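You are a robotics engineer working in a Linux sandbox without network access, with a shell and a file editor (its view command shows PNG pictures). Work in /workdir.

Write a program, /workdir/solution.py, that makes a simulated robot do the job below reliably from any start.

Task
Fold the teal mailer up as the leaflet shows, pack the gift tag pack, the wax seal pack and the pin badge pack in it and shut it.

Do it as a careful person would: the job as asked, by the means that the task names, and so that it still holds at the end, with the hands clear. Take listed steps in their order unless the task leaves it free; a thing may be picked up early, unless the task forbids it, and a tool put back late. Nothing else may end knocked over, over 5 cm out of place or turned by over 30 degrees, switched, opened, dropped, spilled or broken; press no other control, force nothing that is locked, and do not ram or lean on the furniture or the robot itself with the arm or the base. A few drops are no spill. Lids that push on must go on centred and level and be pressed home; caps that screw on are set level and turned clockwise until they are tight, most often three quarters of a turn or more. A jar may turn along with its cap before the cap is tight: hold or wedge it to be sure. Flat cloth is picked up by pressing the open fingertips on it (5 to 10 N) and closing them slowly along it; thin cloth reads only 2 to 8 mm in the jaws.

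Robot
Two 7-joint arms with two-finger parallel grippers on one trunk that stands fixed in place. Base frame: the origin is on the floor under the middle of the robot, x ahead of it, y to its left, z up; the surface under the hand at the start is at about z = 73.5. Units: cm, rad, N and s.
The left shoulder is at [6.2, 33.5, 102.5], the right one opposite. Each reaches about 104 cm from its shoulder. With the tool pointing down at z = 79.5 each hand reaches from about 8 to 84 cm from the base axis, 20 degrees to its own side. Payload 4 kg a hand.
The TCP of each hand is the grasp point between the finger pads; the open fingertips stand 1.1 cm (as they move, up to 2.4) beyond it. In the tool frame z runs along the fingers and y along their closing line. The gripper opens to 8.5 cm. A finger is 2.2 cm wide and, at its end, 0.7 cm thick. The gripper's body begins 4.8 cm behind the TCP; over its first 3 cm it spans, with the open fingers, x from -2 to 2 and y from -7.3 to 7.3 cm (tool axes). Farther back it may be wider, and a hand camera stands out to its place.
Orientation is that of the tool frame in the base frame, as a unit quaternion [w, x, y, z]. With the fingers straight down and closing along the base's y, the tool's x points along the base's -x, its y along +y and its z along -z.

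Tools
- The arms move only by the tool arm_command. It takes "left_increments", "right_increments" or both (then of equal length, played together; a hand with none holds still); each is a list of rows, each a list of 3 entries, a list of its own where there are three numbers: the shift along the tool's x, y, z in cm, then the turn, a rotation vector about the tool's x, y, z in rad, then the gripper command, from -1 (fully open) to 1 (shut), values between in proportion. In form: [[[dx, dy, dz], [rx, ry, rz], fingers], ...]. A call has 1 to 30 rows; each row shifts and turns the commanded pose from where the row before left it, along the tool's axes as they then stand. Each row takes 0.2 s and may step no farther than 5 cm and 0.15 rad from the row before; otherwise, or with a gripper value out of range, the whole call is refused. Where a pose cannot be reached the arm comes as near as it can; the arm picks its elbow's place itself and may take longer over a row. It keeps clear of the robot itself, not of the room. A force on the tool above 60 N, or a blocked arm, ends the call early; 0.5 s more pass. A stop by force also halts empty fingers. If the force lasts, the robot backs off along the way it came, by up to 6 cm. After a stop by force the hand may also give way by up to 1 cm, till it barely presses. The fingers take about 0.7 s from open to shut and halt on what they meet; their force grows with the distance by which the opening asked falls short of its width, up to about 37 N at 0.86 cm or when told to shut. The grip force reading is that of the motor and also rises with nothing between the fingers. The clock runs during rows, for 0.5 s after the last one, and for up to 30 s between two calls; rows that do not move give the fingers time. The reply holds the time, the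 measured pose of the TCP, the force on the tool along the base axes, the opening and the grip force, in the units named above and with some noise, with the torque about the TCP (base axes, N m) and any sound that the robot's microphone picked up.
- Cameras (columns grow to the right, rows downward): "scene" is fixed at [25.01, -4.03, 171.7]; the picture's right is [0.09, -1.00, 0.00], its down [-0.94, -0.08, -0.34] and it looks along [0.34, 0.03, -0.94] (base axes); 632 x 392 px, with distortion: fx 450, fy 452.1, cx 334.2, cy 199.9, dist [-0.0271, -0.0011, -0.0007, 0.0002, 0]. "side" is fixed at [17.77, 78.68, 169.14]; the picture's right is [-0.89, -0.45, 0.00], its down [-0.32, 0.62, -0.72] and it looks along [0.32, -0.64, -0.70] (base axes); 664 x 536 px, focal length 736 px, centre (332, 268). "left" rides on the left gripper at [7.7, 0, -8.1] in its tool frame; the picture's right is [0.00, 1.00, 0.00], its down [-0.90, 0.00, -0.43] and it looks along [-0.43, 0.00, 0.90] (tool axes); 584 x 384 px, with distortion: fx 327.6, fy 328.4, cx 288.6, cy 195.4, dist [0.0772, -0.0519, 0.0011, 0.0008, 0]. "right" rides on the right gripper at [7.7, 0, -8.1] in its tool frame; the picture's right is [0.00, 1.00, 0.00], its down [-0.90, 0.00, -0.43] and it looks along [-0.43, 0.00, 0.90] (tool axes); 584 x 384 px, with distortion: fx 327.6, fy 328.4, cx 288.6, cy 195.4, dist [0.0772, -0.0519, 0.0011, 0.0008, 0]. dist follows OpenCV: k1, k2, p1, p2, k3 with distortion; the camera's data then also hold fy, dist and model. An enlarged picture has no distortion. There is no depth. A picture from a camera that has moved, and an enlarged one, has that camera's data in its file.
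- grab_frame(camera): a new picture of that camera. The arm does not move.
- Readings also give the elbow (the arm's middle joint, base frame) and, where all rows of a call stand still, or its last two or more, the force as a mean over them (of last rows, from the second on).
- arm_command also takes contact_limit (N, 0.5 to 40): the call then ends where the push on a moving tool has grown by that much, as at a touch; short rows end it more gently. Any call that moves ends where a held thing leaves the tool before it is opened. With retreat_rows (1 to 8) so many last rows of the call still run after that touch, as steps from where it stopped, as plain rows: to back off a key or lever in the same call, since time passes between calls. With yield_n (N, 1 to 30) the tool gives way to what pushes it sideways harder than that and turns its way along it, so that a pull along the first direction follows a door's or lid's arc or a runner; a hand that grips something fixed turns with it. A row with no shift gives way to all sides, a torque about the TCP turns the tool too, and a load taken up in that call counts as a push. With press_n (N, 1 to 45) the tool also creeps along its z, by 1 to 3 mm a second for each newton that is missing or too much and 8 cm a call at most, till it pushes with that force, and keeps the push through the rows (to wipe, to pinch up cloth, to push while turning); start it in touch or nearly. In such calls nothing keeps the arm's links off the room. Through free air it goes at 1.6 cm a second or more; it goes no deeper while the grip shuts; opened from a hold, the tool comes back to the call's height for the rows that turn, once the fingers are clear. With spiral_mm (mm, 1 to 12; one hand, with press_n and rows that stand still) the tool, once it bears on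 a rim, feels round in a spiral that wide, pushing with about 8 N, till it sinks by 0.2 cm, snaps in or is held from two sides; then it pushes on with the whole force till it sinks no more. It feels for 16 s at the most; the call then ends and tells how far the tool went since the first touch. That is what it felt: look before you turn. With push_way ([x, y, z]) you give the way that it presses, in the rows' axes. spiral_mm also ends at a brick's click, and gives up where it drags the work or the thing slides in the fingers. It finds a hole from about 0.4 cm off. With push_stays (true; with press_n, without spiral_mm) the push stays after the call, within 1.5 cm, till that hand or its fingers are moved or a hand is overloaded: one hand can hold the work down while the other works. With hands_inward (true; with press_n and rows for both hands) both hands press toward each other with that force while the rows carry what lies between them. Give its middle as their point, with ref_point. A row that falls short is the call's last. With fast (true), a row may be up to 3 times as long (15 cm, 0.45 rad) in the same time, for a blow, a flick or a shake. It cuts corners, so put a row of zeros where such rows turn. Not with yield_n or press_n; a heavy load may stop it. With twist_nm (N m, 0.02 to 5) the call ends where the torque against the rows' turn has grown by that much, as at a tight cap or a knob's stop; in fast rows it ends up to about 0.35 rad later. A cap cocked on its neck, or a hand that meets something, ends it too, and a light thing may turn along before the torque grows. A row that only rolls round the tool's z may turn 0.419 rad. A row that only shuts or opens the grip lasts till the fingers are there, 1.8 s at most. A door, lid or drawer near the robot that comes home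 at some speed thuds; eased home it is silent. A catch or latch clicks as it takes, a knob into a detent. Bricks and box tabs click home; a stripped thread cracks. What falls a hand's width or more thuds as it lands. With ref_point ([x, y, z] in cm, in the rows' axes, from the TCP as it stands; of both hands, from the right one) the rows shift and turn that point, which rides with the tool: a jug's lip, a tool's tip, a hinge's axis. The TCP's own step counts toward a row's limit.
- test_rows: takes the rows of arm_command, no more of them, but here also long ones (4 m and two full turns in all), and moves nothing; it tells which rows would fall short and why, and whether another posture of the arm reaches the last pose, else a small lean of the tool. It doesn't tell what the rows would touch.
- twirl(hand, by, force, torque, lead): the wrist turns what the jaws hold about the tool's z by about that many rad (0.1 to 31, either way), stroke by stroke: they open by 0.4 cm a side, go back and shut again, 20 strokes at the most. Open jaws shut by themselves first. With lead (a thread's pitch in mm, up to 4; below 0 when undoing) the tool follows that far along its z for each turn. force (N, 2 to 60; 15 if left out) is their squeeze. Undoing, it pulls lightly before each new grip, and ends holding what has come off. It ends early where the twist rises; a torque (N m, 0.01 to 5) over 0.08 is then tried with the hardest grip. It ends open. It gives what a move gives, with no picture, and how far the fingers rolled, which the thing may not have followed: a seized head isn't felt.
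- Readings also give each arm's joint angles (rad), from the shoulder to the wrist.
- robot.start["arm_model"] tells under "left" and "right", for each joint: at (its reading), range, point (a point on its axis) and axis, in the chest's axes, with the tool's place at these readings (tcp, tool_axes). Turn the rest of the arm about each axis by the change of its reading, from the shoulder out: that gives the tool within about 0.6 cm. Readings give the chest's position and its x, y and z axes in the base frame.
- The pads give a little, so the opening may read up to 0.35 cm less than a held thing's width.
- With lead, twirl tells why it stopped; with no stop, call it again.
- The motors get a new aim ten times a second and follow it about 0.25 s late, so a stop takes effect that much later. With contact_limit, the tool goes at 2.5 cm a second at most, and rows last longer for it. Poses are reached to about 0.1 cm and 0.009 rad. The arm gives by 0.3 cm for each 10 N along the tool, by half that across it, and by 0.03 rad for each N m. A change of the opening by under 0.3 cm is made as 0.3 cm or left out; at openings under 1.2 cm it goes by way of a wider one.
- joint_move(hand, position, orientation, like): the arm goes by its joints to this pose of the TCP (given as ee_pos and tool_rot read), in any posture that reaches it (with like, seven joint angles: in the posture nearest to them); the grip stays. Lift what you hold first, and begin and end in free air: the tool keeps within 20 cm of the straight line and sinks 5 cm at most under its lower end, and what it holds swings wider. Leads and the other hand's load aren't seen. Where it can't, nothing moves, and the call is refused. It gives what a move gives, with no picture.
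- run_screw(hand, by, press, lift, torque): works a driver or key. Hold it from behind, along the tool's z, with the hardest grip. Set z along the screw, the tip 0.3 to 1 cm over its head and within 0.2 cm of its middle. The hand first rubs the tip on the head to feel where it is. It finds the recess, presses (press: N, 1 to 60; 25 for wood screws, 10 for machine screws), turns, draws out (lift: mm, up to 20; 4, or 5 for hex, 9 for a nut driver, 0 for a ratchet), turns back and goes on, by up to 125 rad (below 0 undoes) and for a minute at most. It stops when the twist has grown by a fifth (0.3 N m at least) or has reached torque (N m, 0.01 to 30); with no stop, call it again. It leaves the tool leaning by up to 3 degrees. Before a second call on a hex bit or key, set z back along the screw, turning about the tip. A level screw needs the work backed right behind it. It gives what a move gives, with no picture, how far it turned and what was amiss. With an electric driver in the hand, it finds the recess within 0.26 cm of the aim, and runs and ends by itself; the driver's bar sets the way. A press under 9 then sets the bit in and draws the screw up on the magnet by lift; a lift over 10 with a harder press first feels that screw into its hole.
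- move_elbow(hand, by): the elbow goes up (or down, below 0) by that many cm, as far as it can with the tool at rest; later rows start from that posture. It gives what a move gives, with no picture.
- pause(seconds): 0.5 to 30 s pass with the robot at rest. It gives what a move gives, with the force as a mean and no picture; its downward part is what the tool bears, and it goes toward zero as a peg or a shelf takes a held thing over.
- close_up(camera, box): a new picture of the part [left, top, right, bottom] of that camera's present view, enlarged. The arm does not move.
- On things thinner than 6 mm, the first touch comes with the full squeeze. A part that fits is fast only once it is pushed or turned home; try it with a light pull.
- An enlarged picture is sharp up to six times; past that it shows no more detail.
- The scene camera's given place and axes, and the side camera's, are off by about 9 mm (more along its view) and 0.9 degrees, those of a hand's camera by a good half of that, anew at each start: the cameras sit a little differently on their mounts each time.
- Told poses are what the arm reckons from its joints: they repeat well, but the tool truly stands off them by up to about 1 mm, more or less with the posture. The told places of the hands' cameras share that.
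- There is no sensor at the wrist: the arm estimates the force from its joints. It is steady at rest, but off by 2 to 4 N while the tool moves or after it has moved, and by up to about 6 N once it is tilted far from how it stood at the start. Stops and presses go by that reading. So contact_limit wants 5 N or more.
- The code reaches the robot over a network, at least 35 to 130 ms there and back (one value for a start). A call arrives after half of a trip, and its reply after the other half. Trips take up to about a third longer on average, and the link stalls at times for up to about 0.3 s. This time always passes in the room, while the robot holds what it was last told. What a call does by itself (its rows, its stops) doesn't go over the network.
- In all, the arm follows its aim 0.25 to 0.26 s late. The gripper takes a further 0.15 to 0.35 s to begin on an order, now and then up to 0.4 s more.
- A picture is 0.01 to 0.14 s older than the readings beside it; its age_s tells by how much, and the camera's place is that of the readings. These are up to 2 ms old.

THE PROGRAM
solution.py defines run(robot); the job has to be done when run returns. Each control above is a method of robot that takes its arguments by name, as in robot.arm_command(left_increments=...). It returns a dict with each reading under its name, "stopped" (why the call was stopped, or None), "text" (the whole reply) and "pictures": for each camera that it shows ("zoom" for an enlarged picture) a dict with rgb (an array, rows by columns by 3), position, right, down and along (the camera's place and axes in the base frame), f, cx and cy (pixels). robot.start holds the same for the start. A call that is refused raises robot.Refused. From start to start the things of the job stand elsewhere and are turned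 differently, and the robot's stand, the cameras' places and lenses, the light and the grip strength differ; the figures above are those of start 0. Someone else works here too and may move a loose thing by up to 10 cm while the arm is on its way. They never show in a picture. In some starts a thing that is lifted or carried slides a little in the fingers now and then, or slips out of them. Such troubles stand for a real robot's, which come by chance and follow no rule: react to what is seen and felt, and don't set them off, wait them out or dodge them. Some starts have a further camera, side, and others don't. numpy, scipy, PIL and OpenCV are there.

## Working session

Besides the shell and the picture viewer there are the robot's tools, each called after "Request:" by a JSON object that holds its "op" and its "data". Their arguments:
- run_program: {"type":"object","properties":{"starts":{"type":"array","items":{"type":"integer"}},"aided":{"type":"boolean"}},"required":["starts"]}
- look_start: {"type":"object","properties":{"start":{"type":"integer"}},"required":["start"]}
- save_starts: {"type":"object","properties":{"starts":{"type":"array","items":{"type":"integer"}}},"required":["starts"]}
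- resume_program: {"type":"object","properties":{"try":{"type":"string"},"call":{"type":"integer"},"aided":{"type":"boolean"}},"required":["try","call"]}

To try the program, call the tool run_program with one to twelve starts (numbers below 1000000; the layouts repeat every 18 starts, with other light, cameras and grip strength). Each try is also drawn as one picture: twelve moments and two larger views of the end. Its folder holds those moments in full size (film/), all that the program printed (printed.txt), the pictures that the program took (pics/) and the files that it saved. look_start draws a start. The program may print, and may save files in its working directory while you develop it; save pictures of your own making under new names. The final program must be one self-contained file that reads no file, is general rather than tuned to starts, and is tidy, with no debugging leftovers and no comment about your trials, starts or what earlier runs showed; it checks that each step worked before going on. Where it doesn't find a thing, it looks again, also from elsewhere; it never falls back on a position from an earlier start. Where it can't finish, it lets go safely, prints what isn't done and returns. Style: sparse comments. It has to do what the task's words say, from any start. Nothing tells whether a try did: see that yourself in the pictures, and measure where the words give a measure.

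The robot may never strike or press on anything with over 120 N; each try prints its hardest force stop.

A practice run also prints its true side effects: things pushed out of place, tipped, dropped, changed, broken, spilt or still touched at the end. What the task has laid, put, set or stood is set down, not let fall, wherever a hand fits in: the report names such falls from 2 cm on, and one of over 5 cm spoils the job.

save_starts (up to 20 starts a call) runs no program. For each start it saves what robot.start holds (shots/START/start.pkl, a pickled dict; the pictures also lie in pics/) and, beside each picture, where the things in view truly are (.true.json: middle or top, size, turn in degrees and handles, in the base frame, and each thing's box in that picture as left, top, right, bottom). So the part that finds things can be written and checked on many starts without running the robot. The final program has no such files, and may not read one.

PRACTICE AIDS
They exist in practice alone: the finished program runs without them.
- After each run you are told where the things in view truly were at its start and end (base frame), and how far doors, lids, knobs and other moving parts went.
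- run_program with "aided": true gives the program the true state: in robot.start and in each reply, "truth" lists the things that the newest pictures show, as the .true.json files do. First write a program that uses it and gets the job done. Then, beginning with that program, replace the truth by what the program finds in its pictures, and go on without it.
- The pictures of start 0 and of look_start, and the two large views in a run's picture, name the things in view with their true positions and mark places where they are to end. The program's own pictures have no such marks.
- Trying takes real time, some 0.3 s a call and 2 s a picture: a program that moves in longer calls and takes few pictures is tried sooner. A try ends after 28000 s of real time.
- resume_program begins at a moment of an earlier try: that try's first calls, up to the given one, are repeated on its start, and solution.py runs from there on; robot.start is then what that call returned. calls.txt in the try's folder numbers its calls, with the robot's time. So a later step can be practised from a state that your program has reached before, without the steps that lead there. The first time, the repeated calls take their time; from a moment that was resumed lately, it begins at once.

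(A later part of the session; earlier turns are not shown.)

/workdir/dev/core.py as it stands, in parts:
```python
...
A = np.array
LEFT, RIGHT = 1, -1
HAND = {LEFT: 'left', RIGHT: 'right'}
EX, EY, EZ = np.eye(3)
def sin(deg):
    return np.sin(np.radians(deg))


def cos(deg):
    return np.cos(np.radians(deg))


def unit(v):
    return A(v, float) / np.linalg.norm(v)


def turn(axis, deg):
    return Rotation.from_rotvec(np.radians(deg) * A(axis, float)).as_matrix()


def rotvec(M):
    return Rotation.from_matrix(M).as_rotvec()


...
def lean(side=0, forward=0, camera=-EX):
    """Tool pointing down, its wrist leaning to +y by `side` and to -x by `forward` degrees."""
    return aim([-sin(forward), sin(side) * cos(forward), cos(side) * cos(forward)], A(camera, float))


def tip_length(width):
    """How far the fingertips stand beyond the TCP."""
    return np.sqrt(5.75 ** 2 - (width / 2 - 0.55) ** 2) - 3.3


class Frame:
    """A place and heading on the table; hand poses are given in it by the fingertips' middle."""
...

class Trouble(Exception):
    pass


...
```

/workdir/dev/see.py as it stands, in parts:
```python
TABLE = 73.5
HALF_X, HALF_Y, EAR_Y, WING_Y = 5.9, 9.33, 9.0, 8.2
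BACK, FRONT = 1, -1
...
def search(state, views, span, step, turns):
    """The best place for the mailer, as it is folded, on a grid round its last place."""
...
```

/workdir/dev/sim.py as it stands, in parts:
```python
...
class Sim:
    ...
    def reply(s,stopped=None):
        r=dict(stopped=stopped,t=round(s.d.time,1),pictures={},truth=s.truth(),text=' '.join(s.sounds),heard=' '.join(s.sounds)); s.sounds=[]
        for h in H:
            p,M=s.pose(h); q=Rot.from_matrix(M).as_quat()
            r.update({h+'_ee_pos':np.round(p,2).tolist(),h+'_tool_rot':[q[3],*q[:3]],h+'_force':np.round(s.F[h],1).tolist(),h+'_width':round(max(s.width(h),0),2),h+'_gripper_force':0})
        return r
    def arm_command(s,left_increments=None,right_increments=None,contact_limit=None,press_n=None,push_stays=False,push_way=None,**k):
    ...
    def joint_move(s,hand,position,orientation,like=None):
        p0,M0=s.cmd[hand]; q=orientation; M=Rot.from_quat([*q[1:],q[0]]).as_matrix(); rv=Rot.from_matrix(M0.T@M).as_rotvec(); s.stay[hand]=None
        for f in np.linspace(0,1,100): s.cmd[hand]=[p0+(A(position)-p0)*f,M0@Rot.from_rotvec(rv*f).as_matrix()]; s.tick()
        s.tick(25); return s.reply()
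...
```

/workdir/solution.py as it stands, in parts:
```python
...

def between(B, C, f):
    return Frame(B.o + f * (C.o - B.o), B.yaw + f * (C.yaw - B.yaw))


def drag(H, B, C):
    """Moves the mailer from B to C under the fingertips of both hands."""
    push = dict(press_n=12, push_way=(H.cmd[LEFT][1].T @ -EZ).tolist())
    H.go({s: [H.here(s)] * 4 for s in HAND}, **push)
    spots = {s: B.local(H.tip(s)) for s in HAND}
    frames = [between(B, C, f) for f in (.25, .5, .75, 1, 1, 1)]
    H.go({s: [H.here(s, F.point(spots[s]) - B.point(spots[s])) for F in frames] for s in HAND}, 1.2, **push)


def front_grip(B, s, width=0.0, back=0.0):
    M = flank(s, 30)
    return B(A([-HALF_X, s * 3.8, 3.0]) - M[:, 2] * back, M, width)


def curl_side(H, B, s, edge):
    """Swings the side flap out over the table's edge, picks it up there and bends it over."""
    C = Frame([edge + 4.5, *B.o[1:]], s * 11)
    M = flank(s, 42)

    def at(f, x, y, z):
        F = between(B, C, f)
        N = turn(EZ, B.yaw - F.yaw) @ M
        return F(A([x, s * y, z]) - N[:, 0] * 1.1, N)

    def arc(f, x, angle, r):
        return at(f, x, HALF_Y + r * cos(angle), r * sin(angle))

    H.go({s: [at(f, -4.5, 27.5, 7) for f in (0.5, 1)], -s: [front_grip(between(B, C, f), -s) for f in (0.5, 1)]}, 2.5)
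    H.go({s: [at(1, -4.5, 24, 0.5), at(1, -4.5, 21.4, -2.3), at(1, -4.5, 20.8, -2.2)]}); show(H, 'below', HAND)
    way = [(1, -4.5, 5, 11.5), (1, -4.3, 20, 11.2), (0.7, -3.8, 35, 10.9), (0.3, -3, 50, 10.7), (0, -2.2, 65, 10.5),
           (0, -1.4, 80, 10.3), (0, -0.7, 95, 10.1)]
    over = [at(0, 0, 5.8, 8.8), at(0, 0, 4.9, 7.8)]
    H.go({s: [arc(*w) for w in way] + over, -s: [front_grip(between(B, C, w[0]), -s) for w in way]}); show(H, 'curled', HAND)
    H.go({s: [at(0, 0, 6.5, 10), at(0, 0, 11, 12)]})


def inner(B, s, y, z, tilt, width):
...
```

View /workdir/v/a.png

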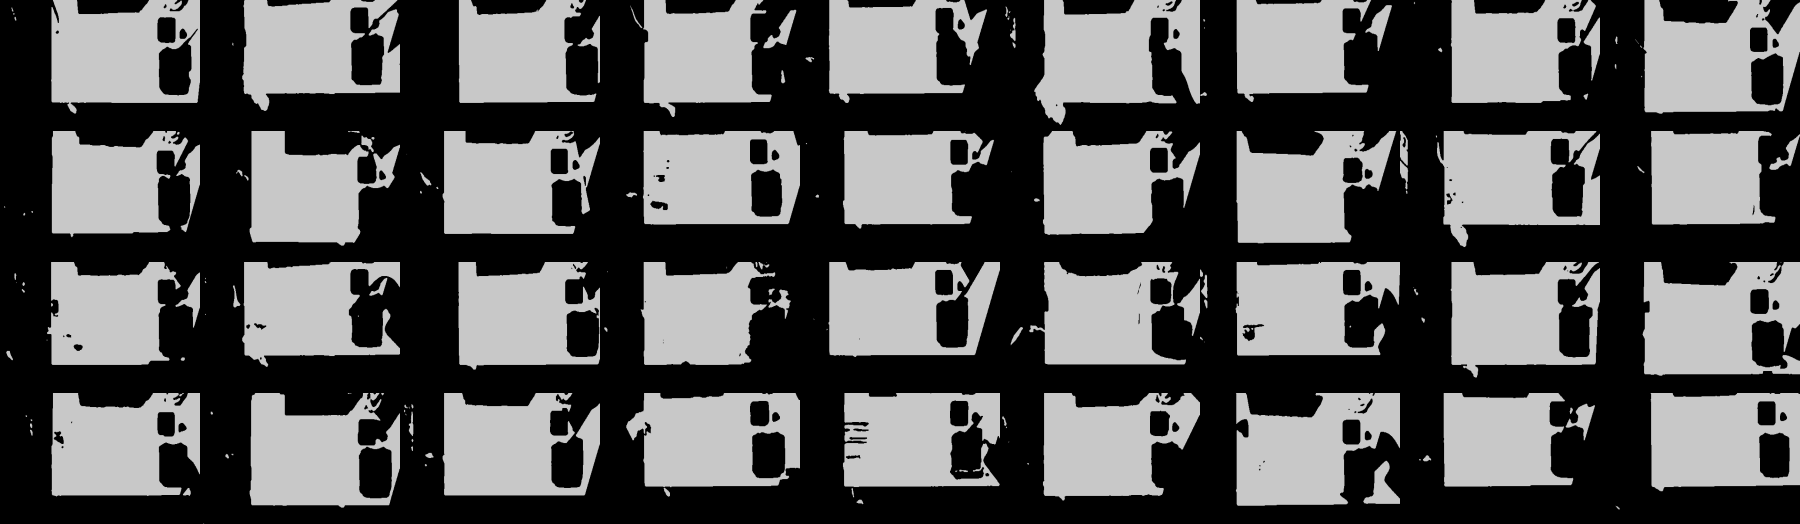

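```bash
cd /workdir; df -h . | tail -1; mkdir -p old; cp dev/core.py old/core0.py; cp dev/dbg.py old/dbg0.py
python3 - <<'E'
s=open('dev/core.py').read()
a=s.index("class Trouble"); 
s=s[:a]+'''def between(B, C, f):
    return Frame(B.o + f * (C.o - B.o), B.yaw + f * (C.yaw - B.yaw))


class Trouble(Exception):
    """A move or a look that went wrong."""


class Hands:
    """Moves both hands through lists of (position, frame, opening)."""

    def __init__(self, robot):
        self.robot, self.last = robot, robot.start
        self.clicks = 0
        self.loaded = set()  # hands whose commanded pose lies deeper than the measured one
        self.cmd = {s: (*self.pose(s), min(self.width(s), 8.5)) for s in HAND}

    def pose(self, s):
        w, x, y, z = self.last[HAND[s] + '_tool_rot']
        return A(self.last[HAND[s] + '_ee_pos'], float), Rotation.from_quat([x, y, z, w]).as_matrix()

    def width(self, s):
        return self.last[HAND[s] + '_width']

    def grip(self, s):
        return self.last[HAND[s] + '_gripper_force']

    def tip(self, s):
        p, M = self.pose(s)
        return p + M[:, 2] * tip_length(self.width(s))

    def here(self, s, shift=(0, 0, 0), width=None):
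        p, M, w = self.cmd[s]
        return p + shift, M, w if width is None else width

    def note(self, reply):
        self.last = reply
        self.clicks += str(reply.get('heard')).count('click')

    def steps(self, paths, speed):
        """Cuts the paths into rows; the hands pass their n-th waypoints together."""
        rows, at = {s: [] for s in paths}, {s: self.cmd[s] for s in paths}
        for i in range(max(map(len, paths.values()))):
            to = {s: path[min(i, len(path) - 1)] for s, path in paths.items()}
            spin = {s: rotvec(at[s][1].T @ to[s][1]) for s in paths}
            n = max(max(np.linalg.norm(to[s][0] - at[s][0]) / speed, np.linalg.norm(spin[s]) / 0.14,
                        abs(to[s][2] - at[s][2]) / 2.2) for s in paths)
            n = max(1, int(np.ceil(n - 1e-3)))
            for s in paths:
                (p, M, w), (q, _, v) = at[s], to[s]
                rows[s] += [(p + (q - p) * f, M @ Rotation.from_rotvec(spin[s] * f).as_matrix(), w + (v - w) * f)
                            for f in np.arange(1, n + 1) / n]
            at = to
        return rows

    def go(self, paths, speed=3.0, carrying=False, **options):
        """Runs the paths. Returns True if a touch that was asked for ended them."""
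        rows = self.steps(paths, speed)
        while True:
            call = {}
            for s in rows:
                call[HAND[s] + '_increments'] = out = []
                for q, N, w in rows[s][:30]:
                    p, M, _ = self.cmd[s]
                    out.append([(M.T @ (q - p)).tolist(), rotvec(M.T @ N).tolist(), float(np.clip(1 - w / 4.25, -1, 1))])
                    self.cmd[s] = q, N, w
            self.note(self.robot.arm_command(**call, **options))
            why = self.last['stopped']
            row = re.search(r'stopped in row (\\d+)', self.last['text'])
            done = min(int(row.group(1)), len(out)) if why and row else len(out)
            for s in rows:
                free = np.linalg.norm(self.last[HAND[s] + '_force']) < 8
                astray = np.linalg.norm(self.pose(s)[0] - self.cmd[s][0]) > 0.7
                if why or 'press_n' in options or free and (astray or s in self.loaded):
                    self.cmd[s] = (*self.pose(s), rows[s][done - 1][2])
                    (self.loaded.add if 'press_n' in options and not why else self.loaded.discard)(s)
            if why and 'as was asked' in why:
                return True
            if why and (carrying or 'left the tool' not in why):
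                raise Trouble(why)
            if not why and done == len(rows[s]):
                return False
            rows = self.steps({s: rows[s][done:] or rows[s][-1:] for s in rows}, 4.9)

    def travel(self, s, pose, like):
        x, y, z, w = Rotation.from_matrix(pose[1]).as_quat()
        self.note(self.robot.joint_move(hand=HAND[s], position=pose[0].tolist(), orientation=[w, x, y, z], like=like))
        self.cmd[s] = (*self.pose(s), self.cmd[s][2])
'''
open('dev/core.py','w').write(s)
E
cat > dev/moves.py <<'E'


LID, LID_LENGTH = A([6.2, 0, 6.46]), 11.29


def flank(s, deg):
    """Tool reaching in from the side, camera on top."""
    return lean(s * deg, 0, [0, -s, 1])


def lookout(B, s):
    return B([-1, s * 23, 18], flank(s, 50), 7)


def on_wall(k, angle, h, y, out=0.0):
    """The point `h` up the front or back wall and `out` off its outer face."""
    return A([k * (HALF_X + h * cos(angle) + out * sin(angle)), y, 0.15 + h * sin(angle) - out * cos(angle)])


def press(H, s, force, way=-EZ, rows=3, stay=True):
    H.go({s: [H.here(s)] * rows}, press_n=force, push_stays=stay, push_way=(H.cmd[s][1].T @ unit(way)).tolist())


def crease(H, s, way):
    press(H, s, 45, way, 15, False)
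    press(H, s, 5, way, 7, False)


def rise(H, *hands):
    H.go({s: [H.here(s, [0, 0, 4])] for s in hands}, 4)


def pinched(H, s, what):
    if not 0.1 < H.width(s) < 1.5:
        raise Trouble(f'no hold of the {what}')


def drag(H, B, C):
    """Slides the mailer from B to C under the fingertips of both hands."""
    def spot(F, s, z):
        return F([-0.5, s * 14, z], lean())

    push = dict(press_n=12, push_way=[0, 0, 1])
    H.go({s: [spot(B, s, 12), spot(B, s, 3)] for s in HAND}, 4)
    H.go({s: [spot(B, s, 0.5)] for s in HAND}, 1.3)
    H.go({s: [H.here(s)] * 4 for s in HAND}, **push)
    frames = [between(B, C, f) for f in (0.25, 0.5, 0.75, 1, 1, 1)]
    height = {s: H.tip(s)[2] - TABLE for s in HAND}
    H.go({s: [spot(F, s, height[s]) for F in frames] for s in HAND}, 1.2, **push)
    rise(H, *HAND)
    H.go({s: [C([3, s * 17, 19], lean(), 7)] for s in HAND}, 4)


def hold_side(H, B, s, tilt=0):
    """Pins the mailer down by a side flap; its base may stand up by `tilt` about the back crease."""
    M = flank(s, 40)
    arc = [B([HALF_X + 3.75 - 9.05 * cos(a), s * 17.6, 9.05 * sin(a) + 1], M, 7.5) for a in np.linspace(tilt + 12, 0, 4)]
    H.go({s: [B([1.6, s * 17.6, 11], M, 7.5)] + arc})
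    press(H, s, 35)


def ramp(B, y, edge, up):
    """Pose of a shut hand that carries a card's edge `up` above its fingertips."""
    M = lean(0, 25)
    return B(A([edge[0], y, edge[2]]) + M @ A([1.1, 0, up]), M)


def under_front(B, y):
    """The way down past the overhanging front edge."""
    return [ramp(B, y, [-14.7, 0, 3], 3), ramp(B, y, [-13.2, 0, -1.2], 3)]


def lift_base(H, B):
    """Starts the back crease: holds the back wall down and swings the base up by its overhanging front."""
    M = flank(LEFT, 55)
    H.go({LEFT: [B([8, 12, 18], lean(20, 0, [-0.5, -1, 0])), B([11, 6.5, 10], M)], RIGHT: [ramp(B, -3, [-13, 0, 15], 3)]}, 4.5)
    H.go({LEFT: [B([11, 6.5, 3], M), B([11, 6.5, 1.2], M)]}, 4)
    press(H, LEFT, 25)
    arc = [ramp(B, 1, [HALF_X - (18.5 - b * b / 7000) * cos(b), 0, 18.3 * sin(b)], 3) for b in range(0, 89, 8)]
    H.go({RIGHT: under_front(B, 0) + arc})
    H.go({RIGHT: arc[-2:3:-2] + [ramp(B, -2, [-14, 0, 12], 3), ramp(B, -6, [-12.5, 0, 20], 3)]}, 4)
    rise(H, LEFT)
    H.go({LEFT: [B([12, 14, 8], M), B([15, 21, 7], flank(LEFT, 66))],
          RIGHT: [B([-6, -16, 18], lean(-20, 0, [-0.3, 1, 0]), 3), B([1.6, -17.6, 11], flank(RIGHT, 40), 7.5)]}, 4.5)


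def back_wall(H, B):
    """Reaches under the half-raised back wall and folds it far over, so that it springs back to upright."""
    def at(angle, h, y, out, tilt, yaw):
        return B(on_wall(BACK, angle, h, y, out), turn(EZ, -yaw) @ flank(LEFT, tilt))

    under = [at(28, 11, 19, 2.8, 66, 0), at(28, 11, 11.5, 2.8, 66, 0), at(42, 10, 10.5, 2, 68, 8), at(55, 8.2, 8.8, 1.5, 70, 16)]
    over = [at(70, 6.2, 7.6, 1.2, 70, 28), at(85, 5.6, 7.3, 1, 68, 36), at(100, 5.4, 7, 1, 60, 34), at(116, 5.5, 6.3, 1, 50, 24),
            at(130, 5.6, 5.4, 1.1, 41, 12), at(142, 5.7, 4.8, 1.1, 34, 0)]
    H.go({LEFT: [B([15, 21, 7], flank(LEFT, 66))] + under + over})
    crease(H, LEFT, B.M @ [-0.2, 0, -1])
    H.go({LEFT: over[::-1] + [at(62, 6, 9, 2.5, 58, 14), at(62, 6.5, 19, 3, 58, 0)]})
    H.go({LEFT: [lookout(B, LEFT)]}, 4.5)


def on_front(B, angle, h):
    return ramp(B, -4, on_wall(FRONT, angle, h, 0, 0.15), 0)


def raise_front(H, B):
    H.go({LEFT: [B([-10, 10, 14], lean(15, 15, [-0.8, -1, 0])), ramp(B, -4, [-15, 0, 7], 3)]}, 4.5)
    arc = [ramp(B, -4, on_wall(FRONT, a, 6.7, 0, 0.15), 3) for a in (0, 15, 30, 45, 60)]
    H.go({LEFT: under_front(B, -4) + arc + [on_front(B, 75, 4.2)]})


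def crease_front(H, B):
    arc = [on_front(B, a, h) for a, h in ((90, 4.4), (105, 4.6), (122, 4.9), (138, 5.2))]
    H.go({LEFT: arc})
    crease(H, LEFT, B.M @ [0.15, 0, -1])
    H.go({LEFT: arc[::-1] + [on_front(B, 75, 4.2), ramp(B, -4, [-11, 0, 5], 0), ramp(B, -4, [-12, 0, 10], 0)]})
    H.go({LEFT: [B([-11, 10, 14], lean(15, 10, [-1, -1, 0])), lookout(B, LEFT)]}, 4.5)


def flap_poses(B, s, k, hinge, M):
    """Poses for folding a flap that is hinged upright at `hinge` toward the box's middle.

    The working fingertip stands `u` inside the flap's wall and `v` beyond the hinge;
    the other finger keeps `gap` outside the wall."""
    across = M[:, 1] * np.sign(M[0, 1]) * k

    def at(u, v, gap=None):
        tip = A(hinge) + [-k * u, s * (v + 1.1 * abs(M[1, 0])), 0]
        width = 1.3 if gap is None else (u + 0.15 + gap) * abs(across[0]) + max(-v, 0) * abs(across[1])
        return B(tip + across * width / 2, M, width)

    fold = [at(3.3 * sin(a) - 0.3, 3.3 * cos(a), 2) for a in (15, 40, 65, 90, 112)] + [at(2.6, -2.6, 1.5), at(1.9, -3.5, 0.5)]
    return at, fold, at(0.65, -3.5, 0.1)


def ear(H, B, s, k):
    """Folds the ear flat against its wall, from where it springs back to square."""
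    if k == BACK:
        M = turn(EZ, s * 16) @ flank(s, 66)
        at, fold, flat = flap_poses(B, s, k, [6.2, s * EAR_Y, 3], M)
        near, start = B([6, s * 21, 10], flank(s, 55), 3), [at(-7, 7), at(-7, 1), at(-5.5, 1.2), at(-2.4, 2.8)]
    else:
        M = flank(s, 25)
        at, fold, flat = flap_poses(B, s, k, [-6.15, s * EAR_Y, 2.4], M)
        near, start = B([-7, s * 18, 11], flank(s, 35), 3), [at(-4.6, -4), at(-4.4, -1.5), at(-3.9, 0.8), at(-2.4, 2.6)]
    H.go({s: [near, (start[0][0] + 6 * EZ, M, 1.3)]}, 4.5)
    H.go({s: start + fold + [flat] * 3})
    H.go({s: [at(2.8, -3.5, 1.5)] * 2 + [at(4, -1, 2), at(4.4, 2.5, 2), B([0, s * 18, 11], flank(s, 45), 7)]})


def front_grip(B, s, width=0.0, back=0.0):
    M = flank(s, 30)
    return B(A([-HALF_X, s * 3.8, 3]) - M[:, 2] * back, M, width)


def hold_front(H, B, s):
    H.go({s: [B([-3, s * 13, 14], flank(s, 28), 5), front_grip(B, s, 5, 7)]}, 4)
    H.go({s: [front_grip(B, s, 5)] + [front_grip(B, s)] * 3})
    pinched(H, s, 'front wall')


def free_front(H, B, s):
    H.go({s: [front_grip(B, s, 3)] * 3 + [front_grip(B, s, 3, 7), lookout(B, s)]}, 4)


def swung(D, s, edge):
    """The place at which the corner of a side flap sticks out over the table's edge."""
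    return Frame([edge + 4.7, *D.o[1:]], s * 11)


def curl_side(H, B, D, s, edge):
    """Swings the side flap out over the table's edge, picks it up there and bends it over. Ends with the box at D."""
    C, M = swung(D, s, edge), flank(s, 42)

    def at(F, x, y, z):
        N = turn(EZ, -F.yaw) @ M
        return F(A([x, s * y, z]) - N[:, 0] * 1.1, N)

    out = [between(B, C, f) for f in (0.5, 1)]
    H.go({s: [at(F, -4.5, 27.5, 7) for F in out], -s: [front_grip(F, -s) for F in out]}, 2.5)
    H.go({s: [at(C, -4.5, 24, 0.5), at(C, -4.5, 21.4, -2.3), at(C, -4.5, 20.8, -2.2)]})
    way = [(between(D, C, f), x, HALF_Y + r * cos(a), r * sin(a)) for f, x, a, r in (
        (1, -4.5, 5, 11.5), (1, -4.3, 20, 11.2), (0.7, -3.8, 35, 10.9), (0.3, -3, 50, 10.7), (0, -2.2, 65, 10.5),
        (0, -1.4, 80, 10.3), (0, -0.7, 95, 10.1))]
    H.go({s: [at(*w) for w in way] + [at(D, 0, 5.8, 8.8), at(D, 0, 4.9, 7.8)], -s: [front_grip(w[0], -s) for w in way]})
    H.go({s: [at(D, 0, 6.5, 10), at(D, 0, 11, 12), D([0, s * 23, 13], M, 3), lookout(D, s)]}, 3.5)


def straddle_side(B, s, y, z, tilt, width):
    """Pose that straddles a side wall, given by the fingertip inside the box."""
    M = lean(s * tilt, 12)
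    return B(A([0, s * y, z]) + M[:, 1] * s * width / 2, M, width)


def roll_side(H, B, s):
    """Raises the outer wall and rolls the inner wall over the ears."""
    def tips(inner, outer):
        d = A(inner) - outer
        return straddle_side(B, s, *inner, np.degrees(np.arctan2(d[1], -d[0])), np.hypot(*d))

    H.go({s: [B([0, s * 24, 11], lean(s * 35, 0, [-1, -s * 0.8, 0]), 3), straddle_side(B, s, 19, 8.2, 44, 8.4)]}, 4)
    H.go({s: [straddle_side(B, s, *w, 8.4) for w in ((14.5, 8.2, 44), (11.5, 8.6, 38), (9.4, 8.2, 30))]})
    for w in (((8, 7.8), (12.7, 4.6)), ((6.4, 7.6), (10.9, 4.5)), ((5.2, 7.2), (9.65, 4.2)), ((5.1, 5.8), (9.55, 3.6))):
        H.go({s: [tips(*w)] * 2}, 1.5)


def lock_side(H, B, s):
    """Pushes the inner wall out and down till its two tabs have clicked into the slots."""
    before = H.clicks
    for w in ((5.5, 4, 8, 4.1), (6.1, 2.3, -3, 3.7), (7, 2.25, -8, 3.05), (7.8, 2.3, -8, 2.25), (8.3, 2.35, -8, 1.7)):
        H.go({s: [straddle_side(B, s, *w)] * 2})
    for z in (2.4, 1.3, 2.6, 1.2, 2.6, 1.1):
        if H.clicks < before + 2:
            H.go({s: [straddle_side(B, s, 8.6, z, -8, 1.26)] * 2}, 0.6)
    H.go({s: [straddle_side(B, s, 6.6, 2, 0, 5)] * 3 + [straddle_side(B, s, 6, 9, 0, 8)]})
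    H.go({s: [B([-2, s * 18, 15], lean(s * 25, 5, [-1, -s, 0]), 7), lookout(B, s)]}, 4.5)
    return H.clicks >= before + 2


def lid_grip(B, s, wall, lid, width=0.0, back=0.0, down=0.0):
    """Pose that takes the lid across its wing, with the back wall and the lid at these angles to the table."""
    M = turn(EY, 90 - lid) @ flank(s, 60)
    return B(on_wall(BACK, wall, 6.3, s * 6) + [7.3 * cos(lid), 0, 7.3 * sin(lid) - down] - M[:, 2] * back, M, width)


def hold_lid(H, B, s, now, then, down):
    """Takes the lid, bears down on it and sets the back wall and the lid to new angles."""
    H.go({s: [lid_grip(B, s, *now, 7, 12)]}, 4)
    H.go({s: [lid_grip(B, s, *now, 7)] + [lid_grip(B, s, *now)] * 3})
    pinched(H, s, 'lid')
    H.go({s: [lid_grip(B, s, *now, down=down)] * 2 + [lid_grip(B, s, *then, down=down)] * 2})


def free_lid(H, B, s, lid):
    H.go({s: [lid_grip(B, s, 88, lid, down=0.2)] + [lid_grip(B, s, 88, lid, 4.5)] * 3 + [lid_grip(B, s, 88, lid, 4.5, 12)]})


def tuck(H, B, s):
    M = flank(s, 60)

    def at(angle, out):
        return B(LID + [out * cos(angle) - 3.8 * sin(angle), s * 4, LID_LENGTH + 3.8 * cos(angle) + out * sin(angle)], M)

    H.go({s: [B([5, s * 19, 21], M), B([11, s * 13, 21], M), at(0, 4)]}, 4)
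    H.go({s: [at(a, 1) for a in (0, 25, 50, 75, 100, 100)]})
    H.go({s: [at(75, 1.2), at(50, 2), B([5, s * 12, 24], M), B([3, s * 21, 21], M, 7)]})


def wing(H, B, s, hold):
    """Folds the wing flat onto the lid, squeezing both if it is to `hold` them. Returns the way out."""
    at, fold, flat = flap_poses(B, s, BACK, LID + [0, s * WING_Y, 5.6], flank(s, 60))
    H.go({s: [at(-1, 11), at(-5, 9), at(-5, 3), at(-2.4, 3.2)]}, 4)
    H.go({s: fold + [(*flat[:2], 0) if hold else flat] * 3})
    return [at(2.6, -3.5, 0.3)] * 2 + [at(3.8, -1.5, 0.3), at(4.2, 1, 0.3), at(4.2, 3, 1.5), at(4.2, 9, 2), lookout(B, s)]


def backstop(H, B, s):
    M = lean(s * 38, -20)
    H.go({s: [B([9, s * 20, 13], lean(s * 45, -10, [-1, -s, 0])), B([12, s * 13, 9], M), B([11, s * 5, 5.5], M), B([7.9, s * 5, 5.2], M)]}, 4)


def shut(H, B, s):
    """Takes the lid's front corner between two fingers, steers the tuck flap in and presses the lid home."""
    def corner(lid):
        return A([6.9, -s * 4, 6.43]) + LID_LENGTH * A([-cos(lid), 0, sin(lid)])

    def by_rear(tip, forward, width):
        return B(tip - A([cos(forward), 0, sin(forward)]) * width / 2, lean(0, forward, -s * EY), width)

    def straddle(lid, fold, r, forward, slack=0.0):
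        a = lid - fold
        front = A([-r * cos(a) + 0.15 * sin(a), 0, r * sin(a) + 0.15 * cos(a)])
        gap = min(8.4, (0.15 - front @ [sin(lid), 0, cos(lid)]) / sin(lid + forward) + slack)
        return by_rear(corner(lid) + front + A([cos(forward), 0, sin(forward)]) * gap, forward, gap)

    def on_lid(lid, forward):
        return by_rear(corner(lid) + [3.2 * cos(lid), 0, 0.15 - 3.2 * sin(lid)], forward, 4.6)

    p, M, width = straddle(92, 48, 4.2, 0, 5)
    H.go({s: [(p + B.M @ [0, s * 18, 5], B.M @ flank(s, 25), 8.4), (p + 3 * EZ, M, width)]}, 4)
    for w in ((92, 52, 4.2, 0, 5), (82, 70, 4.2, 0, 4), (69, 86, 4.2, 5, 2.5), (56, 100, 4, 14, 1), (44, 111, 3.7, 22, 0.2),
              (33, 116, 3.4, 25), (23, 113, 3.1, 25)):
        H.go({s: [straddle(*w)] * 2}, 2)
    H.go({s: [on_lid(19, 10), on_lid(13, -6), on_lid(4, -10)]}, 1.5)
    press(H, s, 10, rows=6, stay=False)
    rise(H, s)
    H.go({s: [H.here(s, [0, s * 3, 8]), lookout(B, s)], -s: [H.here(-s, [2, -s * 3, 3]), B([8, -s * 20, 14], lean(-s * 45, -5, [-1, s, 0]), 3), lookout(B, -s)]})
E
cat > B <<'E'
#!/bin/bash
cd /workdir; cat dev/core.py dev/see.py dev/moves.py dev/job.py > solution.py
for f in "$@"; do cat dev/$f.py >> solution.py; done; python3 -m py_compile solution.py && wc -l solution.py
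E
chmod +x B
```

```text
/dev/vda        252G  2.1G   80G   3% /
```

```bash
cd /workdir && ls -la . dev && cat B && cat dev/core.py
```

```text
.:
total 88
drwxr-xr-x  9 agent agent  4096 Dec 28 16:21 .
drwxr-xr-x 22 root  root   4096 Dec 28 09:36 ..
-rwxr-xr-x  1 agent agent   199 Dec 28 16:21 B
-rwxr-xr-x  1 agent agent   170 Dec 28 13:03 C
-rwxr-xr-x  1 agent agent    81 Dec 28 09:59 L
-rwxr-xr-x  1 agent agent   207 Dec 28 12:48 S
drwxr-xr-x  2 agent agent  4096 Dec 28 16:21 dev
-rw-r--r--  1 agent agent   615 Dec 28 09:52 mont.py
drwxr-xr-x  2 agent agent  4096 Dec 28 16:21 old
drwxr-xr-x  2 agent agent  4096 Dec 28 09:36 pics
drwxr-xr-x 29 agent agent  4096 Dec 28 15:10 runs
drwxr-xr-x 38 agent agent  4096 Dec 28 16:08 shots
-rw-r--r--  1 agent agent 25893 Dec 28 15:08 solution.py
drwxr-xr-x  3 agent agent  4096 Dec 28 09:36 start0
drwxr-xr-x  2 agent agent  4096 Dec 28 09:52 v

dev:
total 192
drwxr-xr-x 2 agent agent  4096 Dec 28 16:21 .
drwxr-xr-x 9 agent agent  4096 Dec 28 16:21 ..
-rw-r--r-- 1 agent agent  2751 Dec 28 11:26 arm.py
-rw-r--r-- 1 agent agent  5622 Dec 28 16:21 core.py
-rw-r--r-- 1 agent agent   314 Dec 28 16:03 data.py
-rw-r--r-- 1 agent agent  2024 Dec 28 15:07 dbg.py
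-rw-r--r-- 1 agent agent  2318 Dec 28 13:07 e.py
-rw-r--r-- 1 agent agent  1038 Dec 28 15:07 e2.py
-rw-r--r-- 1 agent agent  3450 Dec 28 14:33 e3.py
-rw-r--r-- 1 agent agent  2510 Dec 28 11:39 e_p1.py
-rw-r--r-- 1 agent agent  4904 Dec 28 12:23 f1.py
-rw-r--r-- 1 agent agent  4809 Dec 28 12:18 f1_shut.py
-rw-r--r-- 1 agent agent  4059 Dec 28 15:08 f2.py
-rw-r--r-- 1 agent agent  2417 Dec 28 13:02 f2_old.py
-rw-r--r-- 1 agent agent  2563 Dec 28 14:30 f3.py
-rw-r--r-- 1 agent agent 15619 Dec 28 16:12 fit36.pkl
-rw-r--r-- 1 agent agent  4671 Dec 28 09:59 lib0.py
-rw-r--r-- 1 agent agent   219 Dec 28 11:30 loc.py
-rw-r--r-- 1 agent agent 12818 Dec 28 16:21 moves.py
-rw-r--r-- 1 agent agent  1274 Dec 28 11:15 rect.py
-rw-r--r-- 1 agent agent 16994 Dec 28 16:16 see.py
-rw-r--r-- 1 agent agent 19591 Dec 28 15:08 sim.py
-rw-r--r-- 1 agent agent   837 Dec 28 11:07 t1.py
-rw-r--r-- 1 agent agent  1428 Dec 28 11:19 t2.py
-rw-r--r-- 1 agent agent   428 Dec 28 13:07 t3.py
-rw-r--r-- 1 agent agent   514 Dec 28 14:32 t4.py
-rw-r--r-- 1 agent agent   408 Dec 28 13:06 t5.py
-rw-r--r-- 1 agent agent   313 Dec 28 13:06 t6.py
-rw-r--r-- 1 agent agent   321 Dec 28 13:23 t7.py
-rw-r--r-- 1 agent agent  2500 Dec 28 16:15 vt.py
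#!/bin/bash
cd /workdir; cat dev/core.py dev/see.py dev/moves.py dev/job.py > solution.py
for f in "$@"; do cat dev/$f.py >> solution.py; done; python3 -m py_compile solution.py && wc -l solution.py
import re

import numpy as np
import cv2
from scipy.spatial.transform import Rotation

A = np.array
LEFT, RIGHT = 1, -1
HAND = {LEFT: 'left', RIGHT: 'right'}
EX, EY, EZ = np.eye(3)


def sin(deg):
    return np.sin(np.radians(deg))


def cos(deg):
    return np.cos(np.radians(deg))


def unit(v):
    return A(v, float) / np.linalg.norm(v)


def turn(axis, deg):
    return Rotation.from_rotvec(np.radians(deg) * A(axis, float)).as_matrix()


def rotvec(M):
    return Rotation.from_matrix(M).as_rotvec()


def aim(back, camera):
    """Tool frame with the wrist toward `back` and the hand camera toward `camera`."""
    z = -unit(back)
    x = unit(camera - z * (z @ camera))
    return np.c_[x, np.cross(z, x), z]


def lean(side=0, forward=0, camera=-EX):
    """Tool pointing down, its wrist leaning to +y by `side` and to -x by `forward` degrees."""
    return aim([-sin(forward), sin(side) * cos(forward), cos(side) * cos(forward)], A(camera, float))


def tip_length(width):
    """How far the fingertips stand beyond the TCP."""
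    return np.sqrt(5.75 ** 2 - (width / 2 - 0.55) ** 2) - 3.3


class Frame:
    """A place and heading on the table; hand poses are given in it by the fingertips' middle."""

    def __init__(self, origin, yaw=0.0):
        self.o, self.yaw, self.M = A(origin, float), yaw, turn(EZ, yaw)

    def point(self, p):
        return self.o + A(p, float) @ self.M.T

    def local(self, p):
        return (A(p, float) - self.o) @ self.M

    def __call__(self, tip, M, width=0.0):
        M = self.M @ M
        return self.point(tip) - M[:, 2] * tip_length(width), M, width


def between(B, C, f):
    return Frame(B.o + f * (C.o - B.o), B.yaw + f * (C.yaw - B.yaw))


class Trouble(Exception):
    """A move or a look that went wrong."""


class Hands:
    """Moves both hands through lists of (position, frame, opening)."""

    def __init__(self, robot):
        self.robot, self.last = robot, robot.start
        self.clicks = 0
        self.loaded = set()  # hands whose commanded pose lies deeper than the measured one
        self.cmd = {s: (*self.pose(s), min(self.width(s), 8.5)) for s in HAND}

    def pose(self, s):
        w, x, y, z = self.last[HAND[s] + '_tool_rot']
        return A(self.last[HAND[s] + '_ee_pos'], float), Rotation.from_quat([x, y, z, w]).as_matrix()

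    def width(self, s):
        return self.last[HAND[s] + '_width']

    def grip(self, s):
        return self.last[HAND[s] + '_gripper_force']

    def tip(self, s):
        p, M = self.pose(s)
        return p + M[:, 2] * tip_length(self.width(s))

    def here(self, s, shift=(0, 0, 0), width=None):
        p, M, w = self.cmd[s]
        return p + shift, M, w if width is None else width

    def note(self, reply):
        self.last = reply
        self.clicks += str(reply.get('heard')).count('click')

    def steps(self, paths, speed):
        """Cuts the paths into rows; the hands pass their n-th waypoints together."""
        rows, at = {s: [] for s in paths}, {s: self.cmd[s] for s in paths}
        for i in range(max(map(len, paths.values()))):
            to = {s: path[min(i, len(path) - 1)] for s, path in paths.items()}
            spin = {s: rotvec(at[s][1].T @ to[s][1]) for s in paths}
            n = max(max(np.linalg.norm(to[s][0] - at[s][0]) / speed, np.linalg.norm(spin[s]) / 0.14,
                        abs(to[s][2] - at[s][2]) / 2.2) for s in paths)
            n = max(1, int(np.ceil(n - 1e-3)))
            for s in paths:
                (p, M, w), (q, _, v) = at[s], to[s]
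                rows[s] += [(p + (q - p) * f, M @ Rotation.from_rotvec(spin[s] * f).as_matrix(), w + (v - w) * f)
                            for f in np.arange(1, n + 1) / n]
            at = to
        return rows

    def go(self, paths, speed=3.0, carrying=False, **options):
        """Runs the paths. Returns True if a touch that was asked for ended them."""
        rows = self.steps(paths, speed)
        while True:
            call = {}
            for s in rows:
                call[HAND[s] + '_increments'] = out = []
                for q, N, w in rows[s][:30]:
                    p, M, _ = self.cmd[s]
                    out.append([(M.T @ (q - p)).tolist(), rotvec(M.T @ N).tolist(), float(np.clip(1 - w / 4.25, -1, 1))])
                    self.cmd[s] = q, N, w
            self.note(self.robot.arm_command(**call, **options))
            why = self.last['stopped']
            row = re.search(r'stopped in row (\d+)', self.last['text'])
            done = min(int(row.group(1)), len(out)) if why and row else len(out)
            for s in rows:
                free = np.linalg.norm(self.last[HAND[s] + '_force']) < 8
                astray = np.linalg.norm(self.pose(s)[0] - self.cmd[s][0]) > 0.7
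                if why or 'press_n' in options or free and (astray or s in self.loaded):
                    self.cmd[s] = (*self.pose(s), rows[s][done - 1][2])
                    (self.loaded.add if 'press_n' in options and not why else self.loaded.discard)(s)
            if why and 'as was asked' in why:
                return True
            if why and (carrying or 'left the tool' not in why):
                raise Trouble(why)
            if not why and done == len(rows[s]):
                return False
            rows = self.steps({s: rows[s][done:] or rows[s][-1:] for s in rows}, 4.9)

    def travel(self, s, pose, like):
        x, y, z, w = Rotation.from_matrix(pose[1]).as_quat()
        self.note(self.robot.joint_move(hand=HAND[s], position=pose[0].tolist(), orientation=[w, x, y, z], like=like))
        self.cmd[s] = (*self.pose(s), self.cmd[s][2])
```

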